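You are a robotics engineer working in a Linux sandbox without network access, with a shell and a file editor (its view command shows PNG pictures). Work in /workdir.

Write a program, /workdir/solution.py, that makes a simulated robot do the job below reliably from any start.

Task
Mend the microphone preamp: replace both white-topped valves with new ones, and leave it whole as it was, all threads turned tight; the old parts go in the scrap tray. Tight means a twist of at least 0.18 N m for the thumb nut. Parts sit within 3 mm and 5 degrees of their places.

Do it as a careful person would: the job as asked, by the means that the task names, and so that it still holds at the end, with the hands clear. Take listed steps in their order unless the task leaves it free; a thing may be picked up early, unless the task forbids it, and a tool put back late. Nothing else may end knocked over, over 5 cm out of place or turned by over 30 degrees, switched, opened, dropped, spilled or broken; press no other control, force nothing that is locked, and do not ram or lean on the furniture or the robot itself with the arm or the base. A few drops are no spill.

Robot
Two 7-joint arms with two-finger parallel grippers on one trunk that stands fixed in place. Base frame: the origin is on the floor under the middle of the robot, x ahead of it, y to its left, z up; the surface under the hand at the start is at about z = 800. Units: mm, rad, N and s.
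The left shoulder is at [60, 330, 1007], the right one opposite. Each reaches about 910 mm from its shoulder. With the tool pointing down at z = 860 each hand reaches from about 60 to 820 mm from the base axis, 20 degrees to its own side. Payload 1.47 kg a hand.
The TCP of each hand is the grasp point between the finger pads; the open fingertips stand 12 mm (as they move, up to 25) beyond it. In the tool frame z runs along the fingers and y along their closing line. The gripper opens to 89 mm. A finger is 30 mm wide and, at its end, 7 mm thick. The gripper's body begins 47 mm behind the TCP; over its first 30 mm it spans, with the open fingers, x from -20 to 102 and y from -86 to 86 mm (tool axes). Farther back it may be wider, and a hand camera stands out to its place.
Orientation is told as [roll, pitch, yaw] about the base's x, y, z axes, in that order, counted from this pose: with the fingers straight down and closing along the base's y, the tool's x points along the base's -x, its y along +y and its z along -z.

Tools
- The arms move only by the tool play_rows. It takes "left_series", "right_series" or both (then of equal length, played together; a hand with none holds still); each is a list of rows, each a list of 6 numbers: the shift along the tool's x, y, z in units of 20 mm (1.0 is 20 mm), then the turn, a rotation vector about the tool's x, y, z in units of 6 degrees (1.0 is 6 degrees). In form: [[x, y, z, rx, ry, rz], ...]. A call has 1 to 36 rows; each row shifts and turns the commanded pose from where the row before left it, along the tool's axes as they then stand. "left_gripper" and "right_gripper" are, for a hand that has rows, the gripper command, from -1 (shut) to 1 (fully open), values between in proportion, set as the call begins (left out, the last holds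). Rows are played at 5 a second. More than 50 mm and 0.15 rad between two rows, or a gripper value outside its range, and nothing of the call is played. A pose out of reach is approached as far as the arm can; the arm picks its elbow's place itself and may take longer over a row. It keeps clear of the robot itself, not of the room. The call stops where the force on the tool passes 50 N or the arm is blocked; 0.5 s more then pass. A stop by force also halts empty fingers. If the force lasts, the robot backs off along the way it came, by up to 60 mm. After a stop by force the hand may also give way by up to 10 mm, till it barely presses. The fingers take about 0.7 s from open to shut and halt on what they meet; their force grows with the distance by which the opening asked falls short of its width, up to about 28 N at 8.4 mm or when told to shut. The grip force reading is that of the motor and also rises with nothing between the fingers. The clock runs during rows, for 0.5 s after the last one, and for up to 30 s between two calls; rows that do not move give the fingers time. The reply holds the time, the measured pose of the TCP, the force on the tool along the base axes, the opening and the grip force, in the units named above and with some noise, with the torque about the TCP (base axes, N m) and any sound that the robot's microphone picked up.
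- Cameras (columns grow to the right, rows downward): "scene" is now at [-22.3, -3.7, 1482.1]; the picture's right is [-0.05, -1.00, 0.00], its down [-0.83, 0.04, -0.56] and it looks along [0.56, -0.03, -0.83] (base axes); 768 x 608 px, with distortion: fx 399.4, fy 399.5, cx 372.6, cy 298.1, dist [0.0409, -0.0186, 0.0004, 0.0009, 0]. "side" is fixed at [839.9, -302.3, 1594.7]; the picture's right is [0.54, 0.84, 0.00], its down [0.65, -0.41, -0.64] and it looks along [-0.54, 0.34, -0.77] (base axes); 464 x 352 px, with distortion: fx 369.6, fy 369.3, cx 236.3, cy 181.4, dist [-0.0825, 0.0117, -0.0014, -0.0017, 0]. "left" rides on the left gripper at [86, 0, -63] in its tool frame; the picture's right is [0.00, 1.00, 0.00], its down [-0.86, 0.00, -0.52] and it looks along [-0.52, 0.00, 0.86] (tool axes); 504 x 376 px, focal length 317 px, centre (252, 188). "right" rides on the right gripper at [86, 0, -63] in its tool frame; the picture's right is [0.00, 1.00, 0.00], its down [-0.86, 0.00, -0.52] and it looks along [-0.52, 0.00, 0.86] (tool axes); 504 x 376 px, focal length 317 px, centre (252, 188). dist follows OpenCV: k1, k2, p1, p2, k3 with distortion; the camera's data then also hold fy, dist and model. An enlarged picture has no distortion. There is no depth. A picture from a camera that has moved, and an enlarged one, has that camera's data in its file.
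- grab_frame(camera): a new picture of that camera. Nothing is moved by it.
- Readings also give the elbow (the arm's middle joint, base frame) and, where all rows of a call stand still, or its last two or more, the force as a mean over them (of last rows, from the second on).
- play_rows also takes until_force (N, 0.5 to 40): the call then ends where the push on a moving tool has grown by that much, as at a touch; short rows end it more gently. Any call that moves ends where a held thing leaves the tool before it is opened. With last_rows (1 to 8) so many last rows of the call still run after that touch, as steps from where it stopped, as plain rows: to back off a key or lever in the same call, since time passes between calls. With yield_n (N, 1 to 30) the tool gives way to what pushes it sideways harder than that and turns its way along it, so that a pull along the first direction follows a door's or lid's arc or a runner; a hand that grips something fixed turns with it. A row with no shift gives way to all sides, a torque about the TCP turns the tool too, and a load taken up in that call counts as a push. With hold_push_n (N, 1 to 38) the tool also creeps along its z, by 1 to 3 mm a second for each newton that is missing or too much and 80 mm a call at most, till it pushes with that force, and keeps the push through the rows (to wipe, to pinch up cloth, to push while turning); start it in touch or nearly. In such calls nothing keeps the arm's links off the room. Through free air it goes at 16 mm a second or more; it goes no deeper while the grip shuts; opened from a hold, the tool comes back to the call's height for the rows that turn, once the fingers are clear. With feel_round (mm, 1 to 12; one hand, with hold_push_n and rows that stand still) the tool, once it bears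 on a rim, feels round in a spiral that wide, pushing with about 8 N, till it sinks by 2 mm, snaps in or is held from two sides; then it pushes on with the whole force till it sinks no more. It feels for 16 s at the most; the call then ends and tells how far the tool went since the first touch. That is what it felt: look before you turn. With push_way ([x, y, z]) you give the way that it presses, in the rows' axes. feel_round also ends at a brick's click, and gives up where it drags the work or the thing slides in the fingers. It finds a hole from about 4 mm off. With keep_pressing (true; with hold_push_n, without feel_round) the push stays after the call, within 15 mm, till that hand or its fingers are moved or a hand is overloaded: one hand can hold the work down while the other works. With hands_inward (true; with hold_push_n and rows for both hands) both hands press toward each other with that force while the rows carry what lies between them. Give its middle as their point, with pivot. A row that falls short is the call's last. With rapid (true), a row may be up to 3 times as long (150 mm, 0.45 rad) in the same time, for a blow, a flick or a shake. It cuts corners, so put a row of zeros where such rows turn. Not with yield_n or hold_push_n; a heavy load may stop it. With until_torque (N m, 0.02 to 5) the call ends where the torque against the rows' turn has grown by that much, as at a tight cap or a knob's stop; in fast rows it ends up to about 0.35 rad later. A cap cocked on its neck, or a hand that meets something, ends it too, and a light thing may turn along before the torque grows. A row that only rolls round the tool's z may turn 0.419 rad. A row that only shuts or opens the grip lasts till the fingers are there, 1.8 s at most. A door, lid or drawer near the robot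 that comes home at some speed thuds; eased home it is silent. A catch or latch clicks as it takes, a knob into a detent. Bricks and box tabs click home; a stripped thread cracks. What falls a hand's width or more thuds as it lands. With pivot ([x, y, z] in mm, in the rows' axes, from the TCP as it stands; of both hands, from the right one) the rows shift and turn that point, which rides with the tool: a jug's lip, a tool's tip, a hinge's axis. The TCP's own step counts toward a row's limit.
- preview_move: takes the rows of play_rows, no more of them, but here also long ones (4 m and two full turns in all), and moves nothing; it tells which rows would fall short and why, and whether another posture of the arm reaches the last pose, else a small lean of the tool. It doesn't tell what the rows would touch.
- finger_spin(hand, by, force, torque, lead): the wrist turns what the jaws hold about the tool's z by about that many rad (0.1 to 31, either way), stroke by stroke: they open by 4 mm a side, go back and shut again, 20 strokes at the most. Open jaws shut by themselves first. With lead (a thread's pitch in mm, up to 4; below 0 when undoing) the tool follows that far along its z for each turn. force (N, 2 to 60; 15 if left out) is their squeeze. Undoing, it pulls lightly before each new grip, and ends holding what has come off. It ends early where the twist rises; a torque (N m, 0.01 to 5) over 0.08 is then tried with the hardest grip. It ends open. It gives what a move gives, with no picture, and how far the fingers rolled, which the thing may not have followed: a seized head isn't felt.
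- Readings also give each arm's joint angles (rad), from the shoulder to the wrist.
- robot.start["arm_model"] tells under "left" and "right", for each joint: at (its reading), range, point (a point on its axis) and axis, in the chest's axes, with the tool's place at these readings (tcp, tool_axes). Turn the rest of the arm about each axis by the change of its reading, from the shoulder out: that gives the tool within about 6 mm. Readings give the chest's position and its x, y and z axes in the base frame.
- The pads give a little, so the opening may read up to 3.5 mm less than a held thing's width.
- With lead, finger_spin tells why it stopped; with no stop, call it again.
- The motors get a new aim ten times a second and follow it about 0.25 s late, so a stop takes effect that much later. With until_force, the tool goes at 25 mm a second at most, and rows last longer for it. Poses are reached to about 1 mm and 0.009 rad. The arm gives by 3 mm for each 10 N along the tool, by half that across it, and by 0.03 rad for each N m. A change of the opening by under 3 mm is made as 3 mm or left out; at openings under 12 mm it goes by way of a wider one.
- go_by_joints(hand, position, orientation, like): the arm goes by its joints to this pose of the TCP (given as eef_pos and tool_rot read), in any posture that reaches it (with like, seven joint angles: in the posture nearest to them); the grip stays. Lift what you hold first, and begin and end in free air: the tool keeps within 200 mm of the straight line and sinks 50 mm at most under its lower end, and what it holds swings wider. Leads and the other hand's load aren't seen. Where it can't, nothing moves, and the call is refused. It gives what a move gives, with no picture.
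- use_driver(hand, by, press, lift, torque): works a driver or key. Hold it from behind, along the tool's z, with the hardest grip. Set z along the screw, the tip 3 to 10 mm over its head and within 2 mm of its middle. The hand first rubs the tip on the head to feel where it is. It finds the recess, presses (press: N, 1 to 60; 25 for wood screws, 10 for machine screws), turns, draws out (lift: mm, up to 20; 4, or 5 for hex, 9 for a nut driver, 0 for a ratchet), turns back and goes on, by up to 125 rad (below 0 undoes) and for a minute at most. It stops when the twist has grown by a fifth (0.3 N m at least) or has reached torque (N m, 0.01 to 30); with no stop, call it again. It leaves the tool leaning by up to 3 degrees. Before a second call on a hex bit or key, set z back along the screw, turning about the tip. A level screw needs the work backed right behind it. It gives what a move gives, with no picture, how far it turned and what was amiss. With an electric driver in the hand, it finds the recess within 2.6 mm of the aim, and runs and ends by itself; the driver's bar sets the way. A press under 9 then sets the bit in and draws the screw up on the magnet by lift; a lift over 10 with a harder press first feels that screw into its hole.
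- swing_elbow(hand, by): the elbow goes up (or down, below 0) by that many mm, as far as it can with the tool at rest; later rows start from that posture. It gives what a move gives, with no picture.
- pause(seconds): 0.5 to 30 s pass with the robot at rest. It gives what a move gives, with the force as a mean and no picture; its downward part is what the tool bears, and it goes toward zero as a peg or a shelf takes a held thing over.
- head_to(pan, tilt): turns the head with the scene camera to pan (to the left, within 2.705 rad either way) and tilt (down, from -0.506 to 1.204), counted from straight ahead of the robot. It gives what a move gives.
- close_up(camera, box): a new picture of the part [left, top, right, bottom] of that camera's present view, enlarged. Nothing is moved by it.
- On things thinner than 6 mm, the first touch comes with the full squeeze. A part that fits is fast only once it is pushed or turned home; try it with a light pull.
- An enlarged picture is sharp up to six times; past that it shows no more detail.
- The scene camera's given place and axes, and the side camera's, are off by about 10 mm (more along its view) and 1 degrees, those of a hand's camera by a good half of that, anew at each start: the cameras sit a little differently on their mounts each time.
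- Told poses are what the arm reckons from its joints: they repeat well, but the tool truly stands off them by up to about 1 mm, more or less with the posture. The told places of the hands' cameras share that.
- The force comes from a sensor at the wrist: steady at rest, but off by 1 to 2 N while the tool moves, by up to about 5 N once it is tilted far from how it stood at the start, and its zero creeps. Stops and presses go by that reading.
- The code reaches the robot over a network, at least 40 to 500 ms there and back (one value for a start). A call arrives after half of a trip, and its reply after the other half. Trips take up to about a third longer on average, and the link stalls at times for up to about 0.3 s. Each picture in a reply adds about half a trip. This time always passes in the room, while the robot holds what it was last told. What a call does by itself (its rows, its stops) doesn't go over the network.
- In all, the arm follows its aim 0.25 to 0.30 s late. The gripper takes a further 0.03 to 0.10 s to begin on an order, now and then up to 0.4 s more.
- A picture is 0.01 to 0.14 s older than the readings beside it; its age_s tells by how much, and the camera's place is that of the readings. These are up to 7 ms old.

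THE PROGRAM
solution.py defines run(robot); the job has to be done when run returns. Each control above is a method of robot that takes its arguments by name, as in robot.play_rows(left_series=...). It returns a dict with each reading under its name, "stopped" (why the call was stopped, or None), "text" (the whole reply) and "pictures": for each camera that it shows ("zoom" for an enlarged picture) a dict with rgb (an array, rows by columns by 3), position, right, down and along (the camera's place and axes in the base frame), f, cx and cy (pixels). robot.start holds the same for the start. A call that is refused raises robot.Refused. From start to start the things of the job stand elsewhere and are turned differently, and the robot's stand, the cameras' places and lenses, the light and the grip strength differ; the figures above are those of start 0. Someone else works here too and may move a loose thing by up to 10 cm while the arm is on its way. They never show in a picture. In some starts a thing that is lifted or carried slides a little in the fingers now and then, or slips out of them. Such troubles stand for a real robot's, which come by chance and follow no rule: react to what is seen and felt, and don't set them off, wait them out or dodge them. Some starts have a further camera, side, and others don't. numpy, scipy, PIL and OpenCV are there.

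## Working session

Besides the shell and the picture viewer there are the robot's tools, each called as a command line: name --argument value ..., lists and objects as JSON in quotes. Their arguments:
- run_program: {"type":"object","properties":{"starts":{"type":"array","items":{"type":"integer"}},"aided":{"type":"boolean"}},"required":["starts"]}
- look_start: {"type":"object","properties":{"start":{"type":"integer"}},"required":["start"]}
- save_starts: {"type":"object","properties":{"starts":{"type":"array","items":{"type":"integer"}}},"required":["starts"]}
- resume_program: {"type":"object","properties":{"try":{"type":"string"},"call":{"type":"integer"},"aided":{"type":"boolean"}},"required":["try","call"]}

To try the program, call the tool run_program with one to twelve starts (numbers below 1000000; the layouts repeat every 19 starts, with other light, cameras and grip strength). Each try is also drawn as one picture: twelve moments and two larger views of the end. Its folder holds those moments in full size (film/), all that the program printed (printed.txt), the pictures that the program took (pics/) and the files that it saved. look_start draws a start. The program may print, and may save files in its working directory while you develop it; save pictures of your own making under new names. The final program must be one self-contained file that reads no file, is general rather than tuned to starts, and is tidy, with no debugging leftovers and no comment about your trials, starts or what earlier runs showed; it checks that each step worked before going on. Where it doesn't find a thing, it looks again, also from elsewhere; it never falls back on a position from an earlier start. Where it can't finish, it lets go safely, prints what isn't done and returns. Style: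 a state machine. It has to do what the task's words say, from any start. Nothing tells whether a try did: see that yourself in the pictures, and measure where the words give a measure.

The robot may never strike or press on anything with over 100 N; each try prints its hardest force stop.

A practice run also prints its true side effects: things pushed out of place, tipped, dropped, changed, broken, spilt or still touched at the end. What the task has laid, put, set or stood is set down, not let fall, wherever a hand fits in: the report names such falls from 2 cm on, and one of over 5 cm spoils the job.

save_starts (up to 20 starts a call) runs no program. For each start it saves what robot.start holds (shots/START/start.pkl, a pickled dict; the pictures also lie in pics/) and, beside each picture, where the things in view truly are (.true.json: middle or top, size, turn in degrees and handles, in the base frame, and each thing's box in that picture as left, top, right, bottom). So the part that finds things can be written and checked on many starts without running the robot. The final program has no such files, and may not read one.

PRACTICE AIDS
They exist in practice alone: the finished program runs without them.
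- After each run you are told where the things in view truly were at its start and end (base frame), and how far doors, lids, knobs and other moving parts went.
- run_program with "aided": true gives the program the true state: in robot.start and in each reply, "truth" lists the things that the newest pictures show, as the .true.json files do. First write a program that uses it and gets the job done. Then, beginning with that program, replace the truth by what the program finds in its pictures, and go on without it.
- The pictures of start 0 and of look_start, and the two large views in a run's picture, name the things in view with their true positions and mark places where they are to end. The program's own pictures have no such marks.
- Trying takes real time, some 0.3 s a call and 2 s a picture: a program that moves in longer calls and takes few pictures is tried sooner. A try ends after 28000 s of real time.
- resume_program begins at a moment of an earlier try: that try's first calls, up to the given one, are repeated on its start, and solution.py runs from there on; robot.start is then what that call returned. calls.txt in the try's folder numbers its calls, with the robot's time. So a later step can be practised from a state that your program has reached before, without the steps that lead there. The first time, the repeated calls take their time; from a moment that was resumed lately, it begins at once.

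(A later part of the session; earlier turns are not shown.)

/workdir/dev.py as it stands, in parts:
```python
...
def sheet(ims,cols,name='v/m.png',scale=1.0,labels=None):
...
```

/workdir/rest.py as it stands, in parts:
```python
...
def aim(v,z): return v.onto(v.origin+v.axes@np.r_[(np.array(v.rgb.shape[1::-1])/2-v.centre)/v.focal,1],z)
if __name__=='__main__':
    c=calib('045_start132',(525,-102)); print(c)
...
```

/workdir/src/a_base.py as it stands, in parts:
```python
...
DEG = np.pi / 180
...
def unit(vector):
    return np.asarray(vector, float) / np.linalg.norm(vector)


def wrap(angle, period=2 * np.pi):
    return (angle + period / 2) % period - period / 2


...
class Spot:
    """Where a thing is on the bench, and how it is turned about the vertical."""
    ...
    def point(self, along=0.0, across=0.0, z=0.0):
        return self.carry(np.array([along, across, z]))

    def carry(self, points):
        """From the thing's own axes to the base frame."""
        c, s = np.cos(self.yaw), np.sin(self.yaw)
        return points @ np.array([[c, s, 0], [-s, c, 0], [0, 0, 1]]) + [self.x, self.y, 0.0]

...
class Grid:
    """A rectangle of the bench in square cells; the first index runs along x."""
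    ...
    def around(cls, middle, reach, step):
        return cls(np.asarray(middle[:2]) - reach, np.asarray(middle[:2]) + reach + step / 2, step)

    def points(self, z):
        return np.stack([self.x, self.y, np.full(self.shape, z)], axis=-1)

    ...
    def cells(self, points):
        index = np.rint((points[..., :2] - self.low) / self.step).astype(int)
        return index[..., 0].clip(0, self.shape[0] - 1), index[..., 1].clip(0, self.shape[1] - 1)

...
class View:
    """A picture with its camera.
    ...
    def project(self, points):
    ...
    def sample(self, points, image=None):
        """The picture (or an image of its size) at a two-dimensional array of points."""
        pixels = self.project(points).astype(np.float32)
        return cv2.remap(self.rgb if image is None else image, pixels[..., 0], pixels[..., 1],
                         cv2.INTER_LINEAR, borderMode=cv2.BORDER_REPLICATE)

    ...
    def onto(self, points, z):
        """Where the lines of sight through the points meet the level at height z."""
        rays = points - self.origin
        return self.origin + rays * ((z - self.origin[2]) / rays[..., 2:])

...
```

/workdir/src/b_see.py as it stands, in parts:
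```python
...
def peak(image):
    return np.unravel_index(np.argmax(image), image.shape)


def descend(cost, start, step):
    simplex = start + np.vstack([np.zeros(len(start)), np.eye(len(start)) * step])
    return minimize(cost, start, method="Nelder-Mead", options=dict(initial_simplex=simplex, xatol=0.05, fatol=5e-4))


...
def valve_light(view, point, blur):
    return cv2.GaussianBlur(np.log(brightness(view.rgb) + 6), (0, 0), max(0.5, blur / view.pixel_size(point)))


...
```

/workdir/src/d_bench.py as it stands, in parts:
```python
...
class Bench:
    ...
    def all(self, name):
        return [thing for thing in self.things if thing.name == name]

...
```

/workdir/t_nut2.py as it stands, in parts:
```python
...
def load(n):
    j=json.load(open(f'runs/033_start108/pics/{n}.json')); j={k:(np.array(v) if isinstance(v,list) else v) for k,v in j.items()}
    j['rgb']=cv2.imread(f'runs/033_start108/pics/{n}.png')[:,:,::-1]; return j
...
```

```bash
cd /workdir && cat > vm_fit.py <<'EOF'
from dev import *
from numpy.lib.stride_tricks import sliding_window_view
D=pickle.load(open('vm.pkl','rb'))
for e in D: e['spot']=Spot(*e['spot'])
HARD={168:2,169:70,170:2,171:70,172:82,173:82,174:101,233:-12,234:-92,241:-18,245:60,249:-8,250:14,251:14}
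SKIP={187,194,203,212,232,188}
def cross(pts,normals,gap): return [[np.array(p)-gap*np.array(n),np.array(p)+gap*np.array(n)] for p,n in zip(pts,normals)]
def parts():
    P={}
    h=np.linspace(43.5,57.5,10); r=np.interp(h,[42,48,52,55,56,60],[11,11,9.2,5.5,2.6,0]); s=np.arctan(-np.gradient(r,h))
    pts=[(a,k*b,0) for a,b in zip(h,r) for k in(-1,1)]
    P['dome']=cross(pts,[(np.sin(t),k*np.cos(t),0) for t in s for k in(-1,1)],1.2)
    P['domeA']=cross([(a+1.2*np.sin(t),k*(b+1.2*np.cos(t)),0) for a,b,t in zip(h,r,s) for k in(-1,1)],[(np.cos(t),-k*np.sin(t),0) for t in s for k in(-1,1)],1.2)
    arcs=np.linspace(-1.1,1.1,7); U=(1,0,0); Vv=(0,1,0)
    ring=lambda u,r:[(u,r*np.sin(a),r*np.cos(a)) for a in arcs]
    P['collar']=cross(ring(42.6,11),[U]*7,1.0)
    P['mica']=[[np.add(p,(off,0,0)),p] for u in(15,39.3) for p in ring(u,9.6) for off in(-1.6,1.6)]
    P['micaA']=cross(ring(15,9.6)+ring(39.3,9.6),[Vv]*14,1.0)
    us=np.linspace(19,35,5)
    for n,rr in(('anode',6),('glass',11)):
        P[n]=cross([(u,k*rr,0) for u in us for k in(-1,1)],[(0,k,0) for u in us for k in(-1,1)],1.2)
    P['bodyA']=cross([(u,v,6) for u in us for v in(-9,-3,3,9)],[U]*20,1.6)
    P['pins']=cross([(u,v,0) for u in(1.5,3.5) for v in np.linspace(-6,6,9)],[Vv]*18,0.7)
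    P['pinsA']=cross([(2.7,v,0) for v in np.linspace(-5,5,9)],[U]*9,1.0)
    P['pinend']=cross([(0,v,0) for v in np.linspace(-5,5,7)],[U]*7,1.5)
    P['base']=cross([(6.3,k*v,0) for v in(6.5,7.5,8.5) for k in(-1,1)],[U]*6,1.2)
    P['plain']=cross([(u,k*v,0) for k in(-1,1) for u,v in((0,8),(0,10),(2,9),(3,10.5),(4.5,9),(-3.6,2),(-3.6,4),(-6,1))],[Vv]*16,0.8)
    P['plainT']=cross([(u,k*v,0) for k in(-1,1) for u,v in((55,10.5),(57,8),(57,11),(59,5),(59,8),(62,2),(62,5))],[Vv]*14,0.8)
    P['beside']=cross([(u,k*14,0) for k in(-1,1) for u in(13.8,16.2,38,40.5,27)],[U]*10,1.2)
    P['lowglass']=cross([(u,k*rr,0) for k in(-1,1) for u in(8.5,11.5) for rr in (6,)],[(0,k,0) for k in(-1,1) for u in range(2)],1.2)
    P['shine']=cross([(u,v,8) for u in(45,48,51) for v in(-6,-2,2,6)],[Vv]*12,1.2)
    P['tip']=cross([(57.5,k*1.6,0) for k in(-1,1)]+[(56.5,k*2.3,0) for k in(-1,1)],[(0,k,0) for k in(-1,1)]*2,1.4)
    return P
P=parts(); NAMES=list(P); PAIRS=np.concatenate([np.array(P[n],float) for n in NAMES])
MEAN=np.array([[ (m==n)/len(P[n]) for n in NAMES] for m in NAMES for _ in P[m]])
def pts_of(v,mid,ways,pairs=PAIRS):
    side=np.cross(ways,v.origin-mid); side/=np.linalg.norm(side,axis=-1,keepdims=True)
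    return mid[:,None]+(pairs.reshape(-1,3)-[30,0,0])@np.stack([ways,side,np.cross(side,ways)],1)
def feats(v,L,poses):
    poses=np.atleast_2d(poses); y=poses[:,2]
    px=v.project(pts_of(v,np.c_[poses[:,:2],np.full(len(y),811)],np.stack([np.cos(y),np.sin(y),0*y],1)))
    l=ndimage.map_coordinates(L,[px[...,1],px[...,0]],order=1,mode='nearest'); C=np.tanh((l[:,1::2]-l[:,::2])/0.3)
    return np.hstack([C@MEAN,abs(C)@MEAN])
def dense(v,near,W,reach=28,step=0.7):
    ws,wa=np.float32(MEAN@W[:len(NAMES)]),np.float32(MEAN@W[len(NAMES):]); use=(ws!=0)|(wa!=0)
    g=Grid.around(near.xy,reach+45,step); plan=v.sample(g.points(811),valve_light(v,near.point(z=811),0.55))
    n=2*int(reach/step); win=sliding_window_view(plan,(n,n))[:,:,::2,::2]; out=[]
    yaws=np.arange(0,360,4)*DEG
    allp=v.onto(pts_of(v,near.point(z=811)[None],np.stack([np.cos(yaws),np.sin(yaws),0*yaws],1),PAIRS[use]),811)
    for y,p in zip(yaws,allp):
        l=win[g.cells(p-n/2*step)]; C=np.tanh((l[1::2]-l[::2])/0.3)
        S=np.tensordot(ws[use],C,1)+np.tensordot(wa[use],abs(C),1); i=peak(S)
        out.append((S[i],*(near.xy+(2*np.array(i)-n/2)*step),y))
    return np.array(sorted(out,reverse=True))
def refine(v,L,W,pose):
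    r=descend(lambda d:-feats(v,L,pose+d*[1,1,1/25])[0]@W,np.zeros(3),0.7); return pose+r.x*[1,1,1/25],-r.fun
def wv(**k):
    W=np.zeros(2*len(NAMES))
    for a,b in k.items(): W[NAMES.index(a[2:])+len(NAMES)*(a[0]=='a')]=b
    return W
LAB=['s_'+n for n in NAMES]+['a_'+n for n in NAMES]
def same(p,q): return np.linalg.norm(p[:2]-q[:2])<3 and abs(wrap(p[2]-q[2]))<10*DEG
def round_(W,tag=''):
    X=[];Y=[];R=[]
    for i,e in enumerate(D):
        if i in SKIP: continue
        v=View(e['picture'],e['mount']); L=valve_light(v,e['spot'].point(z=811),0.4); c=dense(v,e['spot'],W); t=None
        if e['true']: t=np.array([*e['spot'].xy,e['spot'].yaw])
        elif i in HARD: t=next(r[1:] for r in c if abs(wrap(r[3]-HARD[i]*DEG))<14*DEG)
        tq=np.nan
        if t is not None:
            t,tq=refine(v,L,W,t); X.append(feats(v,L,t)[0]); Y.append(1+4*(i in(174,245)))
        neg=[]
        for r in c:
            if (t is None or abs(wrap(r[3]-t[2]))>25*DEG) and all(abs(wrap(r[3]-q[0][2]))>25*DEG for q in neg):
                neg.append(refine(v,L,W,r[1:]))
                if len(neg)==2: break
        for q,s in neg: X.append(feats(v,L,q)[0]); Y.append(-1)
        R.append((i,tq,max(s for q,s in neg),t is not None and any(same(refine(v,L,W,r[1:])[0],t) for r in c[:1])))
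    R=np.array(R); p=R[~np.isnan(R[:,1])]; n=R[np.isnan(R[:,1])]
    o=p[np.argsort(p[:,1])][:7]; print(tag,'low true',[(int(a),round(b,2),round(c,2)) for a,b,c,d in o.tolist()],'median',np.median(p[:,1]).round(2))
    print(' margins',np.sort(p[:,1]-p[:,2])[:7],'wrong pose max',np.sort(p[:,2])[::-1][:4],'false',np.sort(n[:,2])[::-1][:5],'dense missed',p[p[:,3]==0,0])
    return np.array(X),np.array(Y)
if __name__=='__main__':
    W=wv(a_dome=.3,a_domeA=-.15,a_collar=.1,s_mica=.45,s_anode=.12,a_bodyA=-.15,a_pins=.15,a_pinsA=-.1,a_plain=-.15,a_plainT=-.1)
    X,Y=round_(W); pickle.dump((X,Y),open('vm_xy0.pkl','wb'))
    for k,l in enumerate(LAB): print(l,X[Y>0,k].mean().round(2),X[Y>0,k].std().round(2),'|',X[Y<0,k].mean().round(2),X[Y<0,k].std().round(2),'| hard',X[Y>1,k])
EOF
time python vm_fit.py
```

```text
Traceback (most recent call last):
  File "/workdir/vm_fit.py", line 86, in <module>
    X,Y=round_(W); pickle.dump((X,Y),open('vm_xy0.pkl','wb'))
        ~~~~~~^^^
  File "/workdir/vm_fit.py", line 67, in round_
    v=View(e['picture'],e['mount']); L=valve_light(v,e['spot'].point(z=811),0.4); c=dense(v,e['spot'],W); t=None
                                                                                    ~~~~~^^^^^^^^^^^^^^^
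  File "/workdir/vm_fit.py", line 51, in dense
    l=win[g.cells(p-n/2*step)]; C=np.tanh((l[1::2]-l[::2])/0.3)
      ~~~^^^^^^^^^^^^^^^^^^^^^
IndexError: index 131 is out of bounds for axis 1 with size 131

real	0m1.805s
user	0m1.371s
sys	0m0.214s
```

```bash
cd /workdir && sed -i 's/reach+45,step/reach+52,step/' vm_fit.py && time python vm_fit.py
```

```text
Traceback (most recent call last):
  File "/workdir/vm_fit.py", line 86, in <module>
    X,Y=round_(W); pickle.dump((X,Y),open('vm_xy0.pkl','wb'))
        ~~~~~~^^^
  File "/workdir/vm_fit.py", line 67, in round_
    v=View(e['picture'],e['mount']); L=valve_light(v,e['spot'].point(z=811),0.4); c=dense(v,e['spot'],W); t=None
                                                                                    ~~~~~^^^^^^^^^^^^^^^
  File "/workdir/vm_fit.py", line 51, in dense
    l=win[g.cells(p-n/2*step)]; C=np.tanh((l[1::2]-l[::2])/0.3)
      ~~~^^^^^^^^^^^^^^^^^^^^^
IndexError: index 152 is out of bounds for axis 1 with size 151

real	0m1.674s
user	0m1.516s
sys	0m0.133s
```

```bash
cd /workdir && python - <<'EOF'
from vm_fit import *
s=[np.degrees(np.arccos(unit(View(e['picture'],e['mount']).origin-e['spot'].point(z=811))[2])) for e in D]
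print(np.sort(s)[::-1][:20].round(), np.argsort(s)[::-1][:5])
v=View(D[0]['picture'],D[0]['mount']); y=np.array([0.,1.]); p=pts_of(v,D[0]['spot'].point(z=811)[None],np.stack([np.cos(y),np.sin(y),0*y],1)); print(p.shape,(p-D[0]['spot'].point(z=811)).max((0,1)),(v.onto(p,811)-D[0]['spot'].point(z=811)).max((0,1)))
EOF
```

```text
[70. 41. 40. 32. 32. 31. 30. 24. 23. 22. 22. 21. 19. 19. 19. 18. 18. 17. 16. 14.] [ 7 26  6  8 11]
(2, 458, 3) [32.   30.06 11.  ] [32.01 30.05  0.  ]
```

```bash
cd /workdir && sed -i 's/^SKIP={/SKIP={7,/' vm_fit.py && time python vm_fit.py
```

```text
 low true [(26, 0.21, 0.38), (6, 0.4, 0.39), (93, 0.45, 0.38), (245, 0.5, 0.42), (11, 0.51, 0.39), (94, 0.51, 0.48), (69, 0.53, 0.48)] median 0.74
 margins [-0.17  0.01  0.02  0.03  0.05  0.07  0.08] wrong pose max [0.58 0.57 0.57 0.57] false [0.42 0.39 0.32 0.32 0.31] dense missed [  6.  26.  54.  69.  93.  94. 118. 159. 162.]
s_dome 0.7 0.17 | 0.31 0.25 | hard [0.72 0.04]
s_domeA 0.0 0.08 | 0.05 0.09 | hard [0.14 0.02]
s_collar 0.08 0.24 | -0.14 0.39 | hard [ 0.28 -0.09]
s_mica 0.79 0.1 | 0.43 0.27 | hard [0.76 0.4 ]
s_micaA -0.02 0.09 | 0.01 0.1 | hard [-0.04 -0.23]
s_anode 0.8 0.15 | 0.37 0.35 | hard [0.46 0.89]
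s_glass 0.39 0.27 | 0.18 0.25 | hard [-0.5  -0.47]
s_bodyA -0.03 0.06 | -0.08 0.16 | hard [0.02 0.1 ]
s_pins -0.0 0.07 | 0.01 0.1 | hard [-0.08  0.2 ]
s_pinsA -0.14 0.12 | 0.03 0.24 | hard [ 0.26 -0.29]
s_pinend -0.16 0.45 | -0.09 0.32 | hard [0.5  0.26]
s_base -0.35 0.21 | -0.02 0.22 | hard [ 0.22 -0.02]
s_plain -0.0 0.05 | 0.01 0.1 | hard [-0.03  0.16]
s_plainT -0.01 0.05 | 0.01 0.07 | hard [ 0.03 -0.06]
s_beside -0.03 0.06 | -0.02 0.1 | hard [0.16 0.14]
s_lowglass 0.65 0.18 | 0.07 0.28 | hard [0.49 0.5 ]
s_shine -0.02 0.22 | -0.01 0.17 | hard [-0.12  0.38]
s_tip 0.55 0.25 | 0.05 0.22 | hard [0.64 0.5 ]
a_dome 0.78 0.1 | 0.52 0.18 | hard [0.72 0.77]
a_domeA 0.23 0.05 | 0.25 0.13 | hard [0.28 0.3 ]
a_collar 0.7 0.09 | 0.44 0.27 | hard [0.75 0.59]
a_mica 0.8 0.08 | 0.5 0.22 | hard [0.76 0.46]
a_micaA 0.37 0.08 | 0.3 0.13 | hard [0.39 0.58]
a_anode 0.81 0.12 | 0.43 0.32 | hard [0.47 0.89]
a_glass 0.51 0.13 | 0.3 0.2 | hard [0.54 0.56]
a_bodyA 0.13 0.05 | 0.24 0.14 | hard [0.16 0.15]
a_pins 0.49 0.14 | 0.3 0.25 | hard [0.68 0.64]
a_pinsA 0.24 0.08 | 0.24 0.23 | hard [0.4  0.29]
a_pinend 0.5 0.18 | 0.36 0.3 | hard [0.74 0.47]
a_base 0.43 0.12 | 0.22 0.2 | hard [0.72 0.3 ]
a_plain 0.11 0.05 | 0.22 0.2 | hard [0.19 0.35]
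a_plainT 0.13 0.08 | 0.11 0.1 | hard [0.07 0.23]
a_beside 0.1 0.08 | 0.22 0.14 | hard [0.17 0.52]
a_lowglass 0.67 0.14 | 0.33 0.28 | hard [0.49 0.53]
a_shine 0.65 0.15 | 0.39 0.21 | hard [0.68 0.79]
a_tip 0.58 0.2 | 0.2 0.22 | hard [0.64 0.5 ]
real	0m22.904s
user	0m21.496s
sys	0m0.772s
```

```bash
cd /workdir && cat > vm_fit2.py <<'EOF'
from vm_fit import *
import sys
SKIP|={26,6}
X,Y=pickle.load(open('vm_xy0.pkl','rb'))
sign=dict(s_dome=1,s_tip=1,s_mica=1,s_anode=1,s_lowglass=1,a_dome=1,a_domeA=-1,a_collar=1,a_glass=1,a_bodyA=-1,a_pins=1,a_pinsA=-1,a_base=1,a_plain=-1,a_plainT=-1,a_beside=-1,a_shine=1,a_tip=1)
ix=[LAB.index(k) for k in sign]
def fit(X,Y,lam=0.01):
    w=np.where(Y>1,12,np.where(Y>0,1,(Y>0).sum()/(Y<0).sum())); y=np.sign(Y)
    f=lambda p:(w*np.logaddexp(0,-y*(X[:,ix]@p[1:]+p[0]))).sum()+lam*(p[1:]**2).sum()
    p=minimize(f,np.zeros(len(ix)+1),bounds=[(None,None)]+[(0,None) if s>0 else (None,0) for s in sign.values()]).x
    W=np.zeros(len(LAB)); W[ix]=p[1:]; k=0.8/np.median(X[Y>0]@W); print({a:float(round(b*k,2)) for a,b in zip(sign,p[1:])},'thr',round(-p[0]*k,2)); return W*k
for it in range(3):
    W=fit(X,Y,0.05); X2,Y2=round_(W,it); X=np.vstack([X[Y<0],X2]); Y=np.r_[Y[Y<0],Y2]
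pickle.dump((X,Y),open('vm_xy.pkl','wb'))
EOF
time python vm_fit2.py
```

```text
{'s_dome': 0.1, 's_tip': 0.05, 's_mica': 0.07, 's_anode': 0.17, 's_lowglass': 0.1, 'a_dome': 0.14, 'a_domeA': -0.05, 'a_collar': 0.21, 'a_glass': 0.13, 'a_bodyA': -0.11, 'a_pins': 0.06, 'a_pinsA': -0.04, 'a_base': 0.07, 'a_plain': -0.17, 'a_plainT': 0.0, 'a_beside': 0.0, 'a_shine': 0.13, 'a_tip': 0.04} thr 0.55
0 low true [(88, 0.61, 0.49), (69, 0.62, 0.56), (93, 0.62, 0.63), (94, 0.62, 0.53), (66, 0.64, 0.54), (234, 0.65, 0.59), (172, 0.66, 0.57)] median 0.83
 margins [-0.01  0.03  0.04  0.05  0.05  0.06  0.06] wrong pose max [0.69 0.69 0.69 0.68] false [0.69 0.68 0.63 0.59 0.58] dense missed [ 54.  69.  93.  94. 116. 117. 118. 159.]
{'s_dome': 0.14, 's_tip': 0.03, 's_mica': 0.3, 's_anode': 0.1, 's_lowglass': 0.17, 'a_dome': 0.1, 'a_domeA': -0.02, 'a_collar': 0.17, 'a_glass': 0.04, 'a_bodyA': -0.12, 'a_pins': 0.07, 'a_pinsA': -0.11, 'a_base': 0.05, 'a_plain': -0.15, 'a_plainT': 0.0, 'a_beside': -0.07, 'a_shine': 0.02, 'a_tip': 0.04} thr 0.55
1 low true [(66, 0.6, 0.39), (93, 0.6, 0.45), (144, 0.61, 0.4), (94, 0.61, 0.44), (18, 0.63, 0.47), (69, 0.63, 0.43), (234, 0.64, 0.41)] median 0.82
 margins [0.15 0.16 0.16 0.18 0.19 0.2  0.2 ] wrong pose max [0.56 0.54 0.53 0.53] false [0.65 0.52 0.49 0.48 0.43] dense missed [ 54.  69.  94. 118. 159.]
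{'s_dome': 0.14, 's_tip': 0.02, 's_mica': 0.3, 's_anode': 0.08, 's_lowglass': 0.12, 'a_dome': 0.12, 'a_domeA': -0.03, 'a_collar': 0.19, 'a_glass': 0.05, 'a_bodyA': -0.09, 'a_pins': 0.08, 'a_pinsA': -0.09, 'a_base': 0.06, 'a_plain': -0.14, 'a_plainT': 0.0, 'a_beside': -0.07, 'a_shine': 0.01, 'a_tip': 0.04} thr 0.56
2 low true [(93, 0.6, 0.41), (94, 0.6, 0.44), (66, 0.61, 0.39), (69, 0.62, 0.44), (118, 0.63, 0.47), (18, 0.63, 0.45), (2, 0.64, 0.38)] median 0.8
 margins [0.15 0.16 0.16 0.18 0.18 0.18 0.2 ] wrong pose max [0.54 0.53 0.51 0.51] false [0.63 0.5  0.49 0.44 0.44] dense missed [ 54.  69.  94. 118. 159.]
real	1m6.200s
user	1m4.055s
sys	0m2.176s
```

```bash
cd /workdir && cat > vm_fit3.py <<'EOF'
from vm_fit import *
W=wv(s_dome=.14,s_mica=.3,s_anode=.08,s_lowglass=.12,a_dome=.14,a_collar=.2,a_glass=.05,a_bodyA=-.1,a_pins=.09,a_pinsA=-.09,a_base=.06,a_plain=-.15,a_beside=-.07,s_tip=.03,a_tip=.03)
R=[]
for i,e in enumerate(D):
    if i in SKIP or (e['true'] and i not in (54,69,94,118,159,93,66)): continue
    v=View(e['picture'],e['mount']); L=valve_light(v,e['spot'].point(z=811),0.4); c=dense(v,e['spot'],W)
    r=[refine(v,L,W,x[1:]) for x in c[:6]]; k=int(np.argmax([x[1] for x in r])); p,q=r[k]
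    R.append((i,bool(e['true']) or i in HARD,q,p,k,v))
show=[r for r in R if D[r[0]]['true']]+[r for r in R if r[0] in (174,245)]+sorted([r for r in R if not r[1]],key=lambda r:-r[2])[:7]
ims=[]
for i,t,q,p,k,v in show:
    s=Spot(*p); ims.append(v.sample(s.carry(Grid((-45,-25),(45,25),0.3).points(811)))*1.3)
sheet(ims,8,labels=[f"{r[0]} {int(r[1])} {r[2]:.2f} k{r[4]}" for r in show])
EOF
python vm_fit3.py
```

```text
(no output)
```

View /workdir/v/m.png

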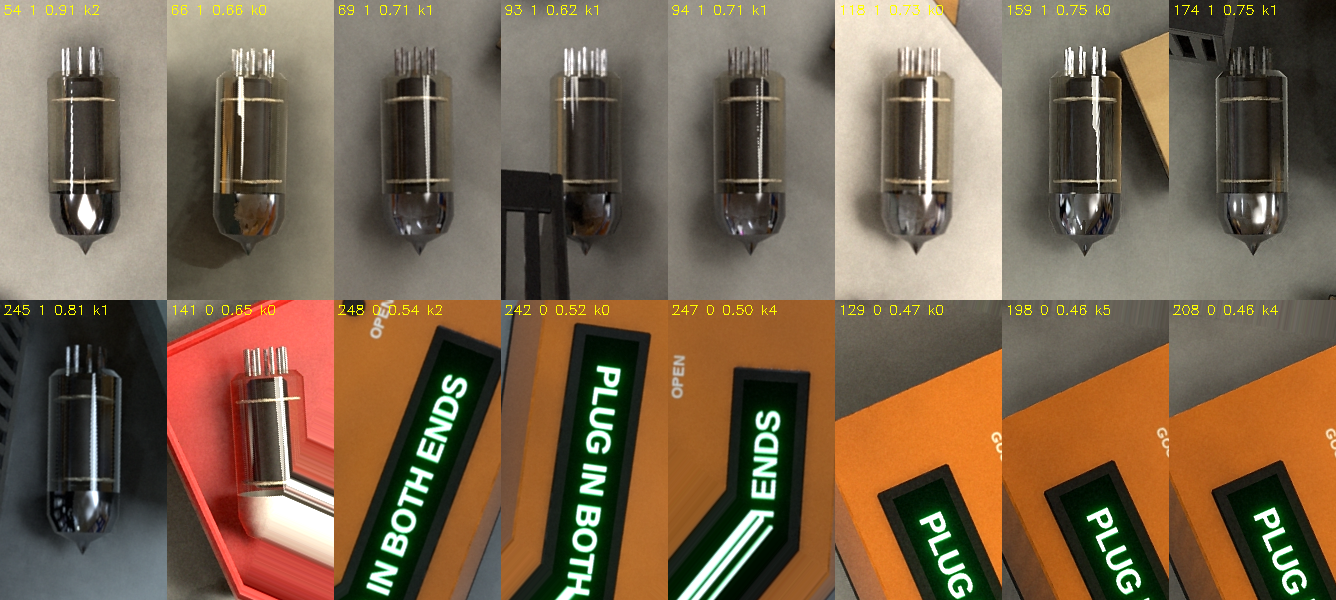

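```bash
cd /workdir; ls; wc -l src/*.py; cat build.sh
```

```text
benches.pkl
build.sh
dev.py
ed.py
ex_drop.py
ex_elbow.py
ex_flip.py
ex_inject.py
ex_nut.py
ex_shelf.py
ex_survey.py
held.py
lg.py
lib0.py
lib1.py
lib2.py
log.txt
lying.pkl
maps.py
matches.pkl
mkb.py
mont.py
old
ortho.py
picks.py
pics
plan.py
presses.py
rest.py
resume.txt
runs
shots
solution.py
src
st.py
start0
stress.py
summ.py
t.py
t10.py
t2.py
t3.py
t4.py
t5.py
t6.py
t7.py
t8.py
t9.py
t_114.py
t_match.py
t_nut.py
t_nut2.py
t_nut3.py
t_seat.py
t_tilt.py
v
vm.pkl
vm_data.py
vm_fit.py
vm_fit2.py
vm_fit3.py
vm_xy.pkl
vm_xy0.pkl
z_dev.py
   254 src/a_base.py
   313 src/b_see.py
   296 src/c_hand.py
   175 src/d_bench.py
   519 src/e_work.py
   574 src/f_job.py
  2131 total
#!/bin/sh
cd /workdir
if [ "$1" = final ]; then cat src/[a-g]_*.py > solution.py; else cat src/[a-g]_*.py z_dev.py > solution.py; fi
python -c "import solution"
```

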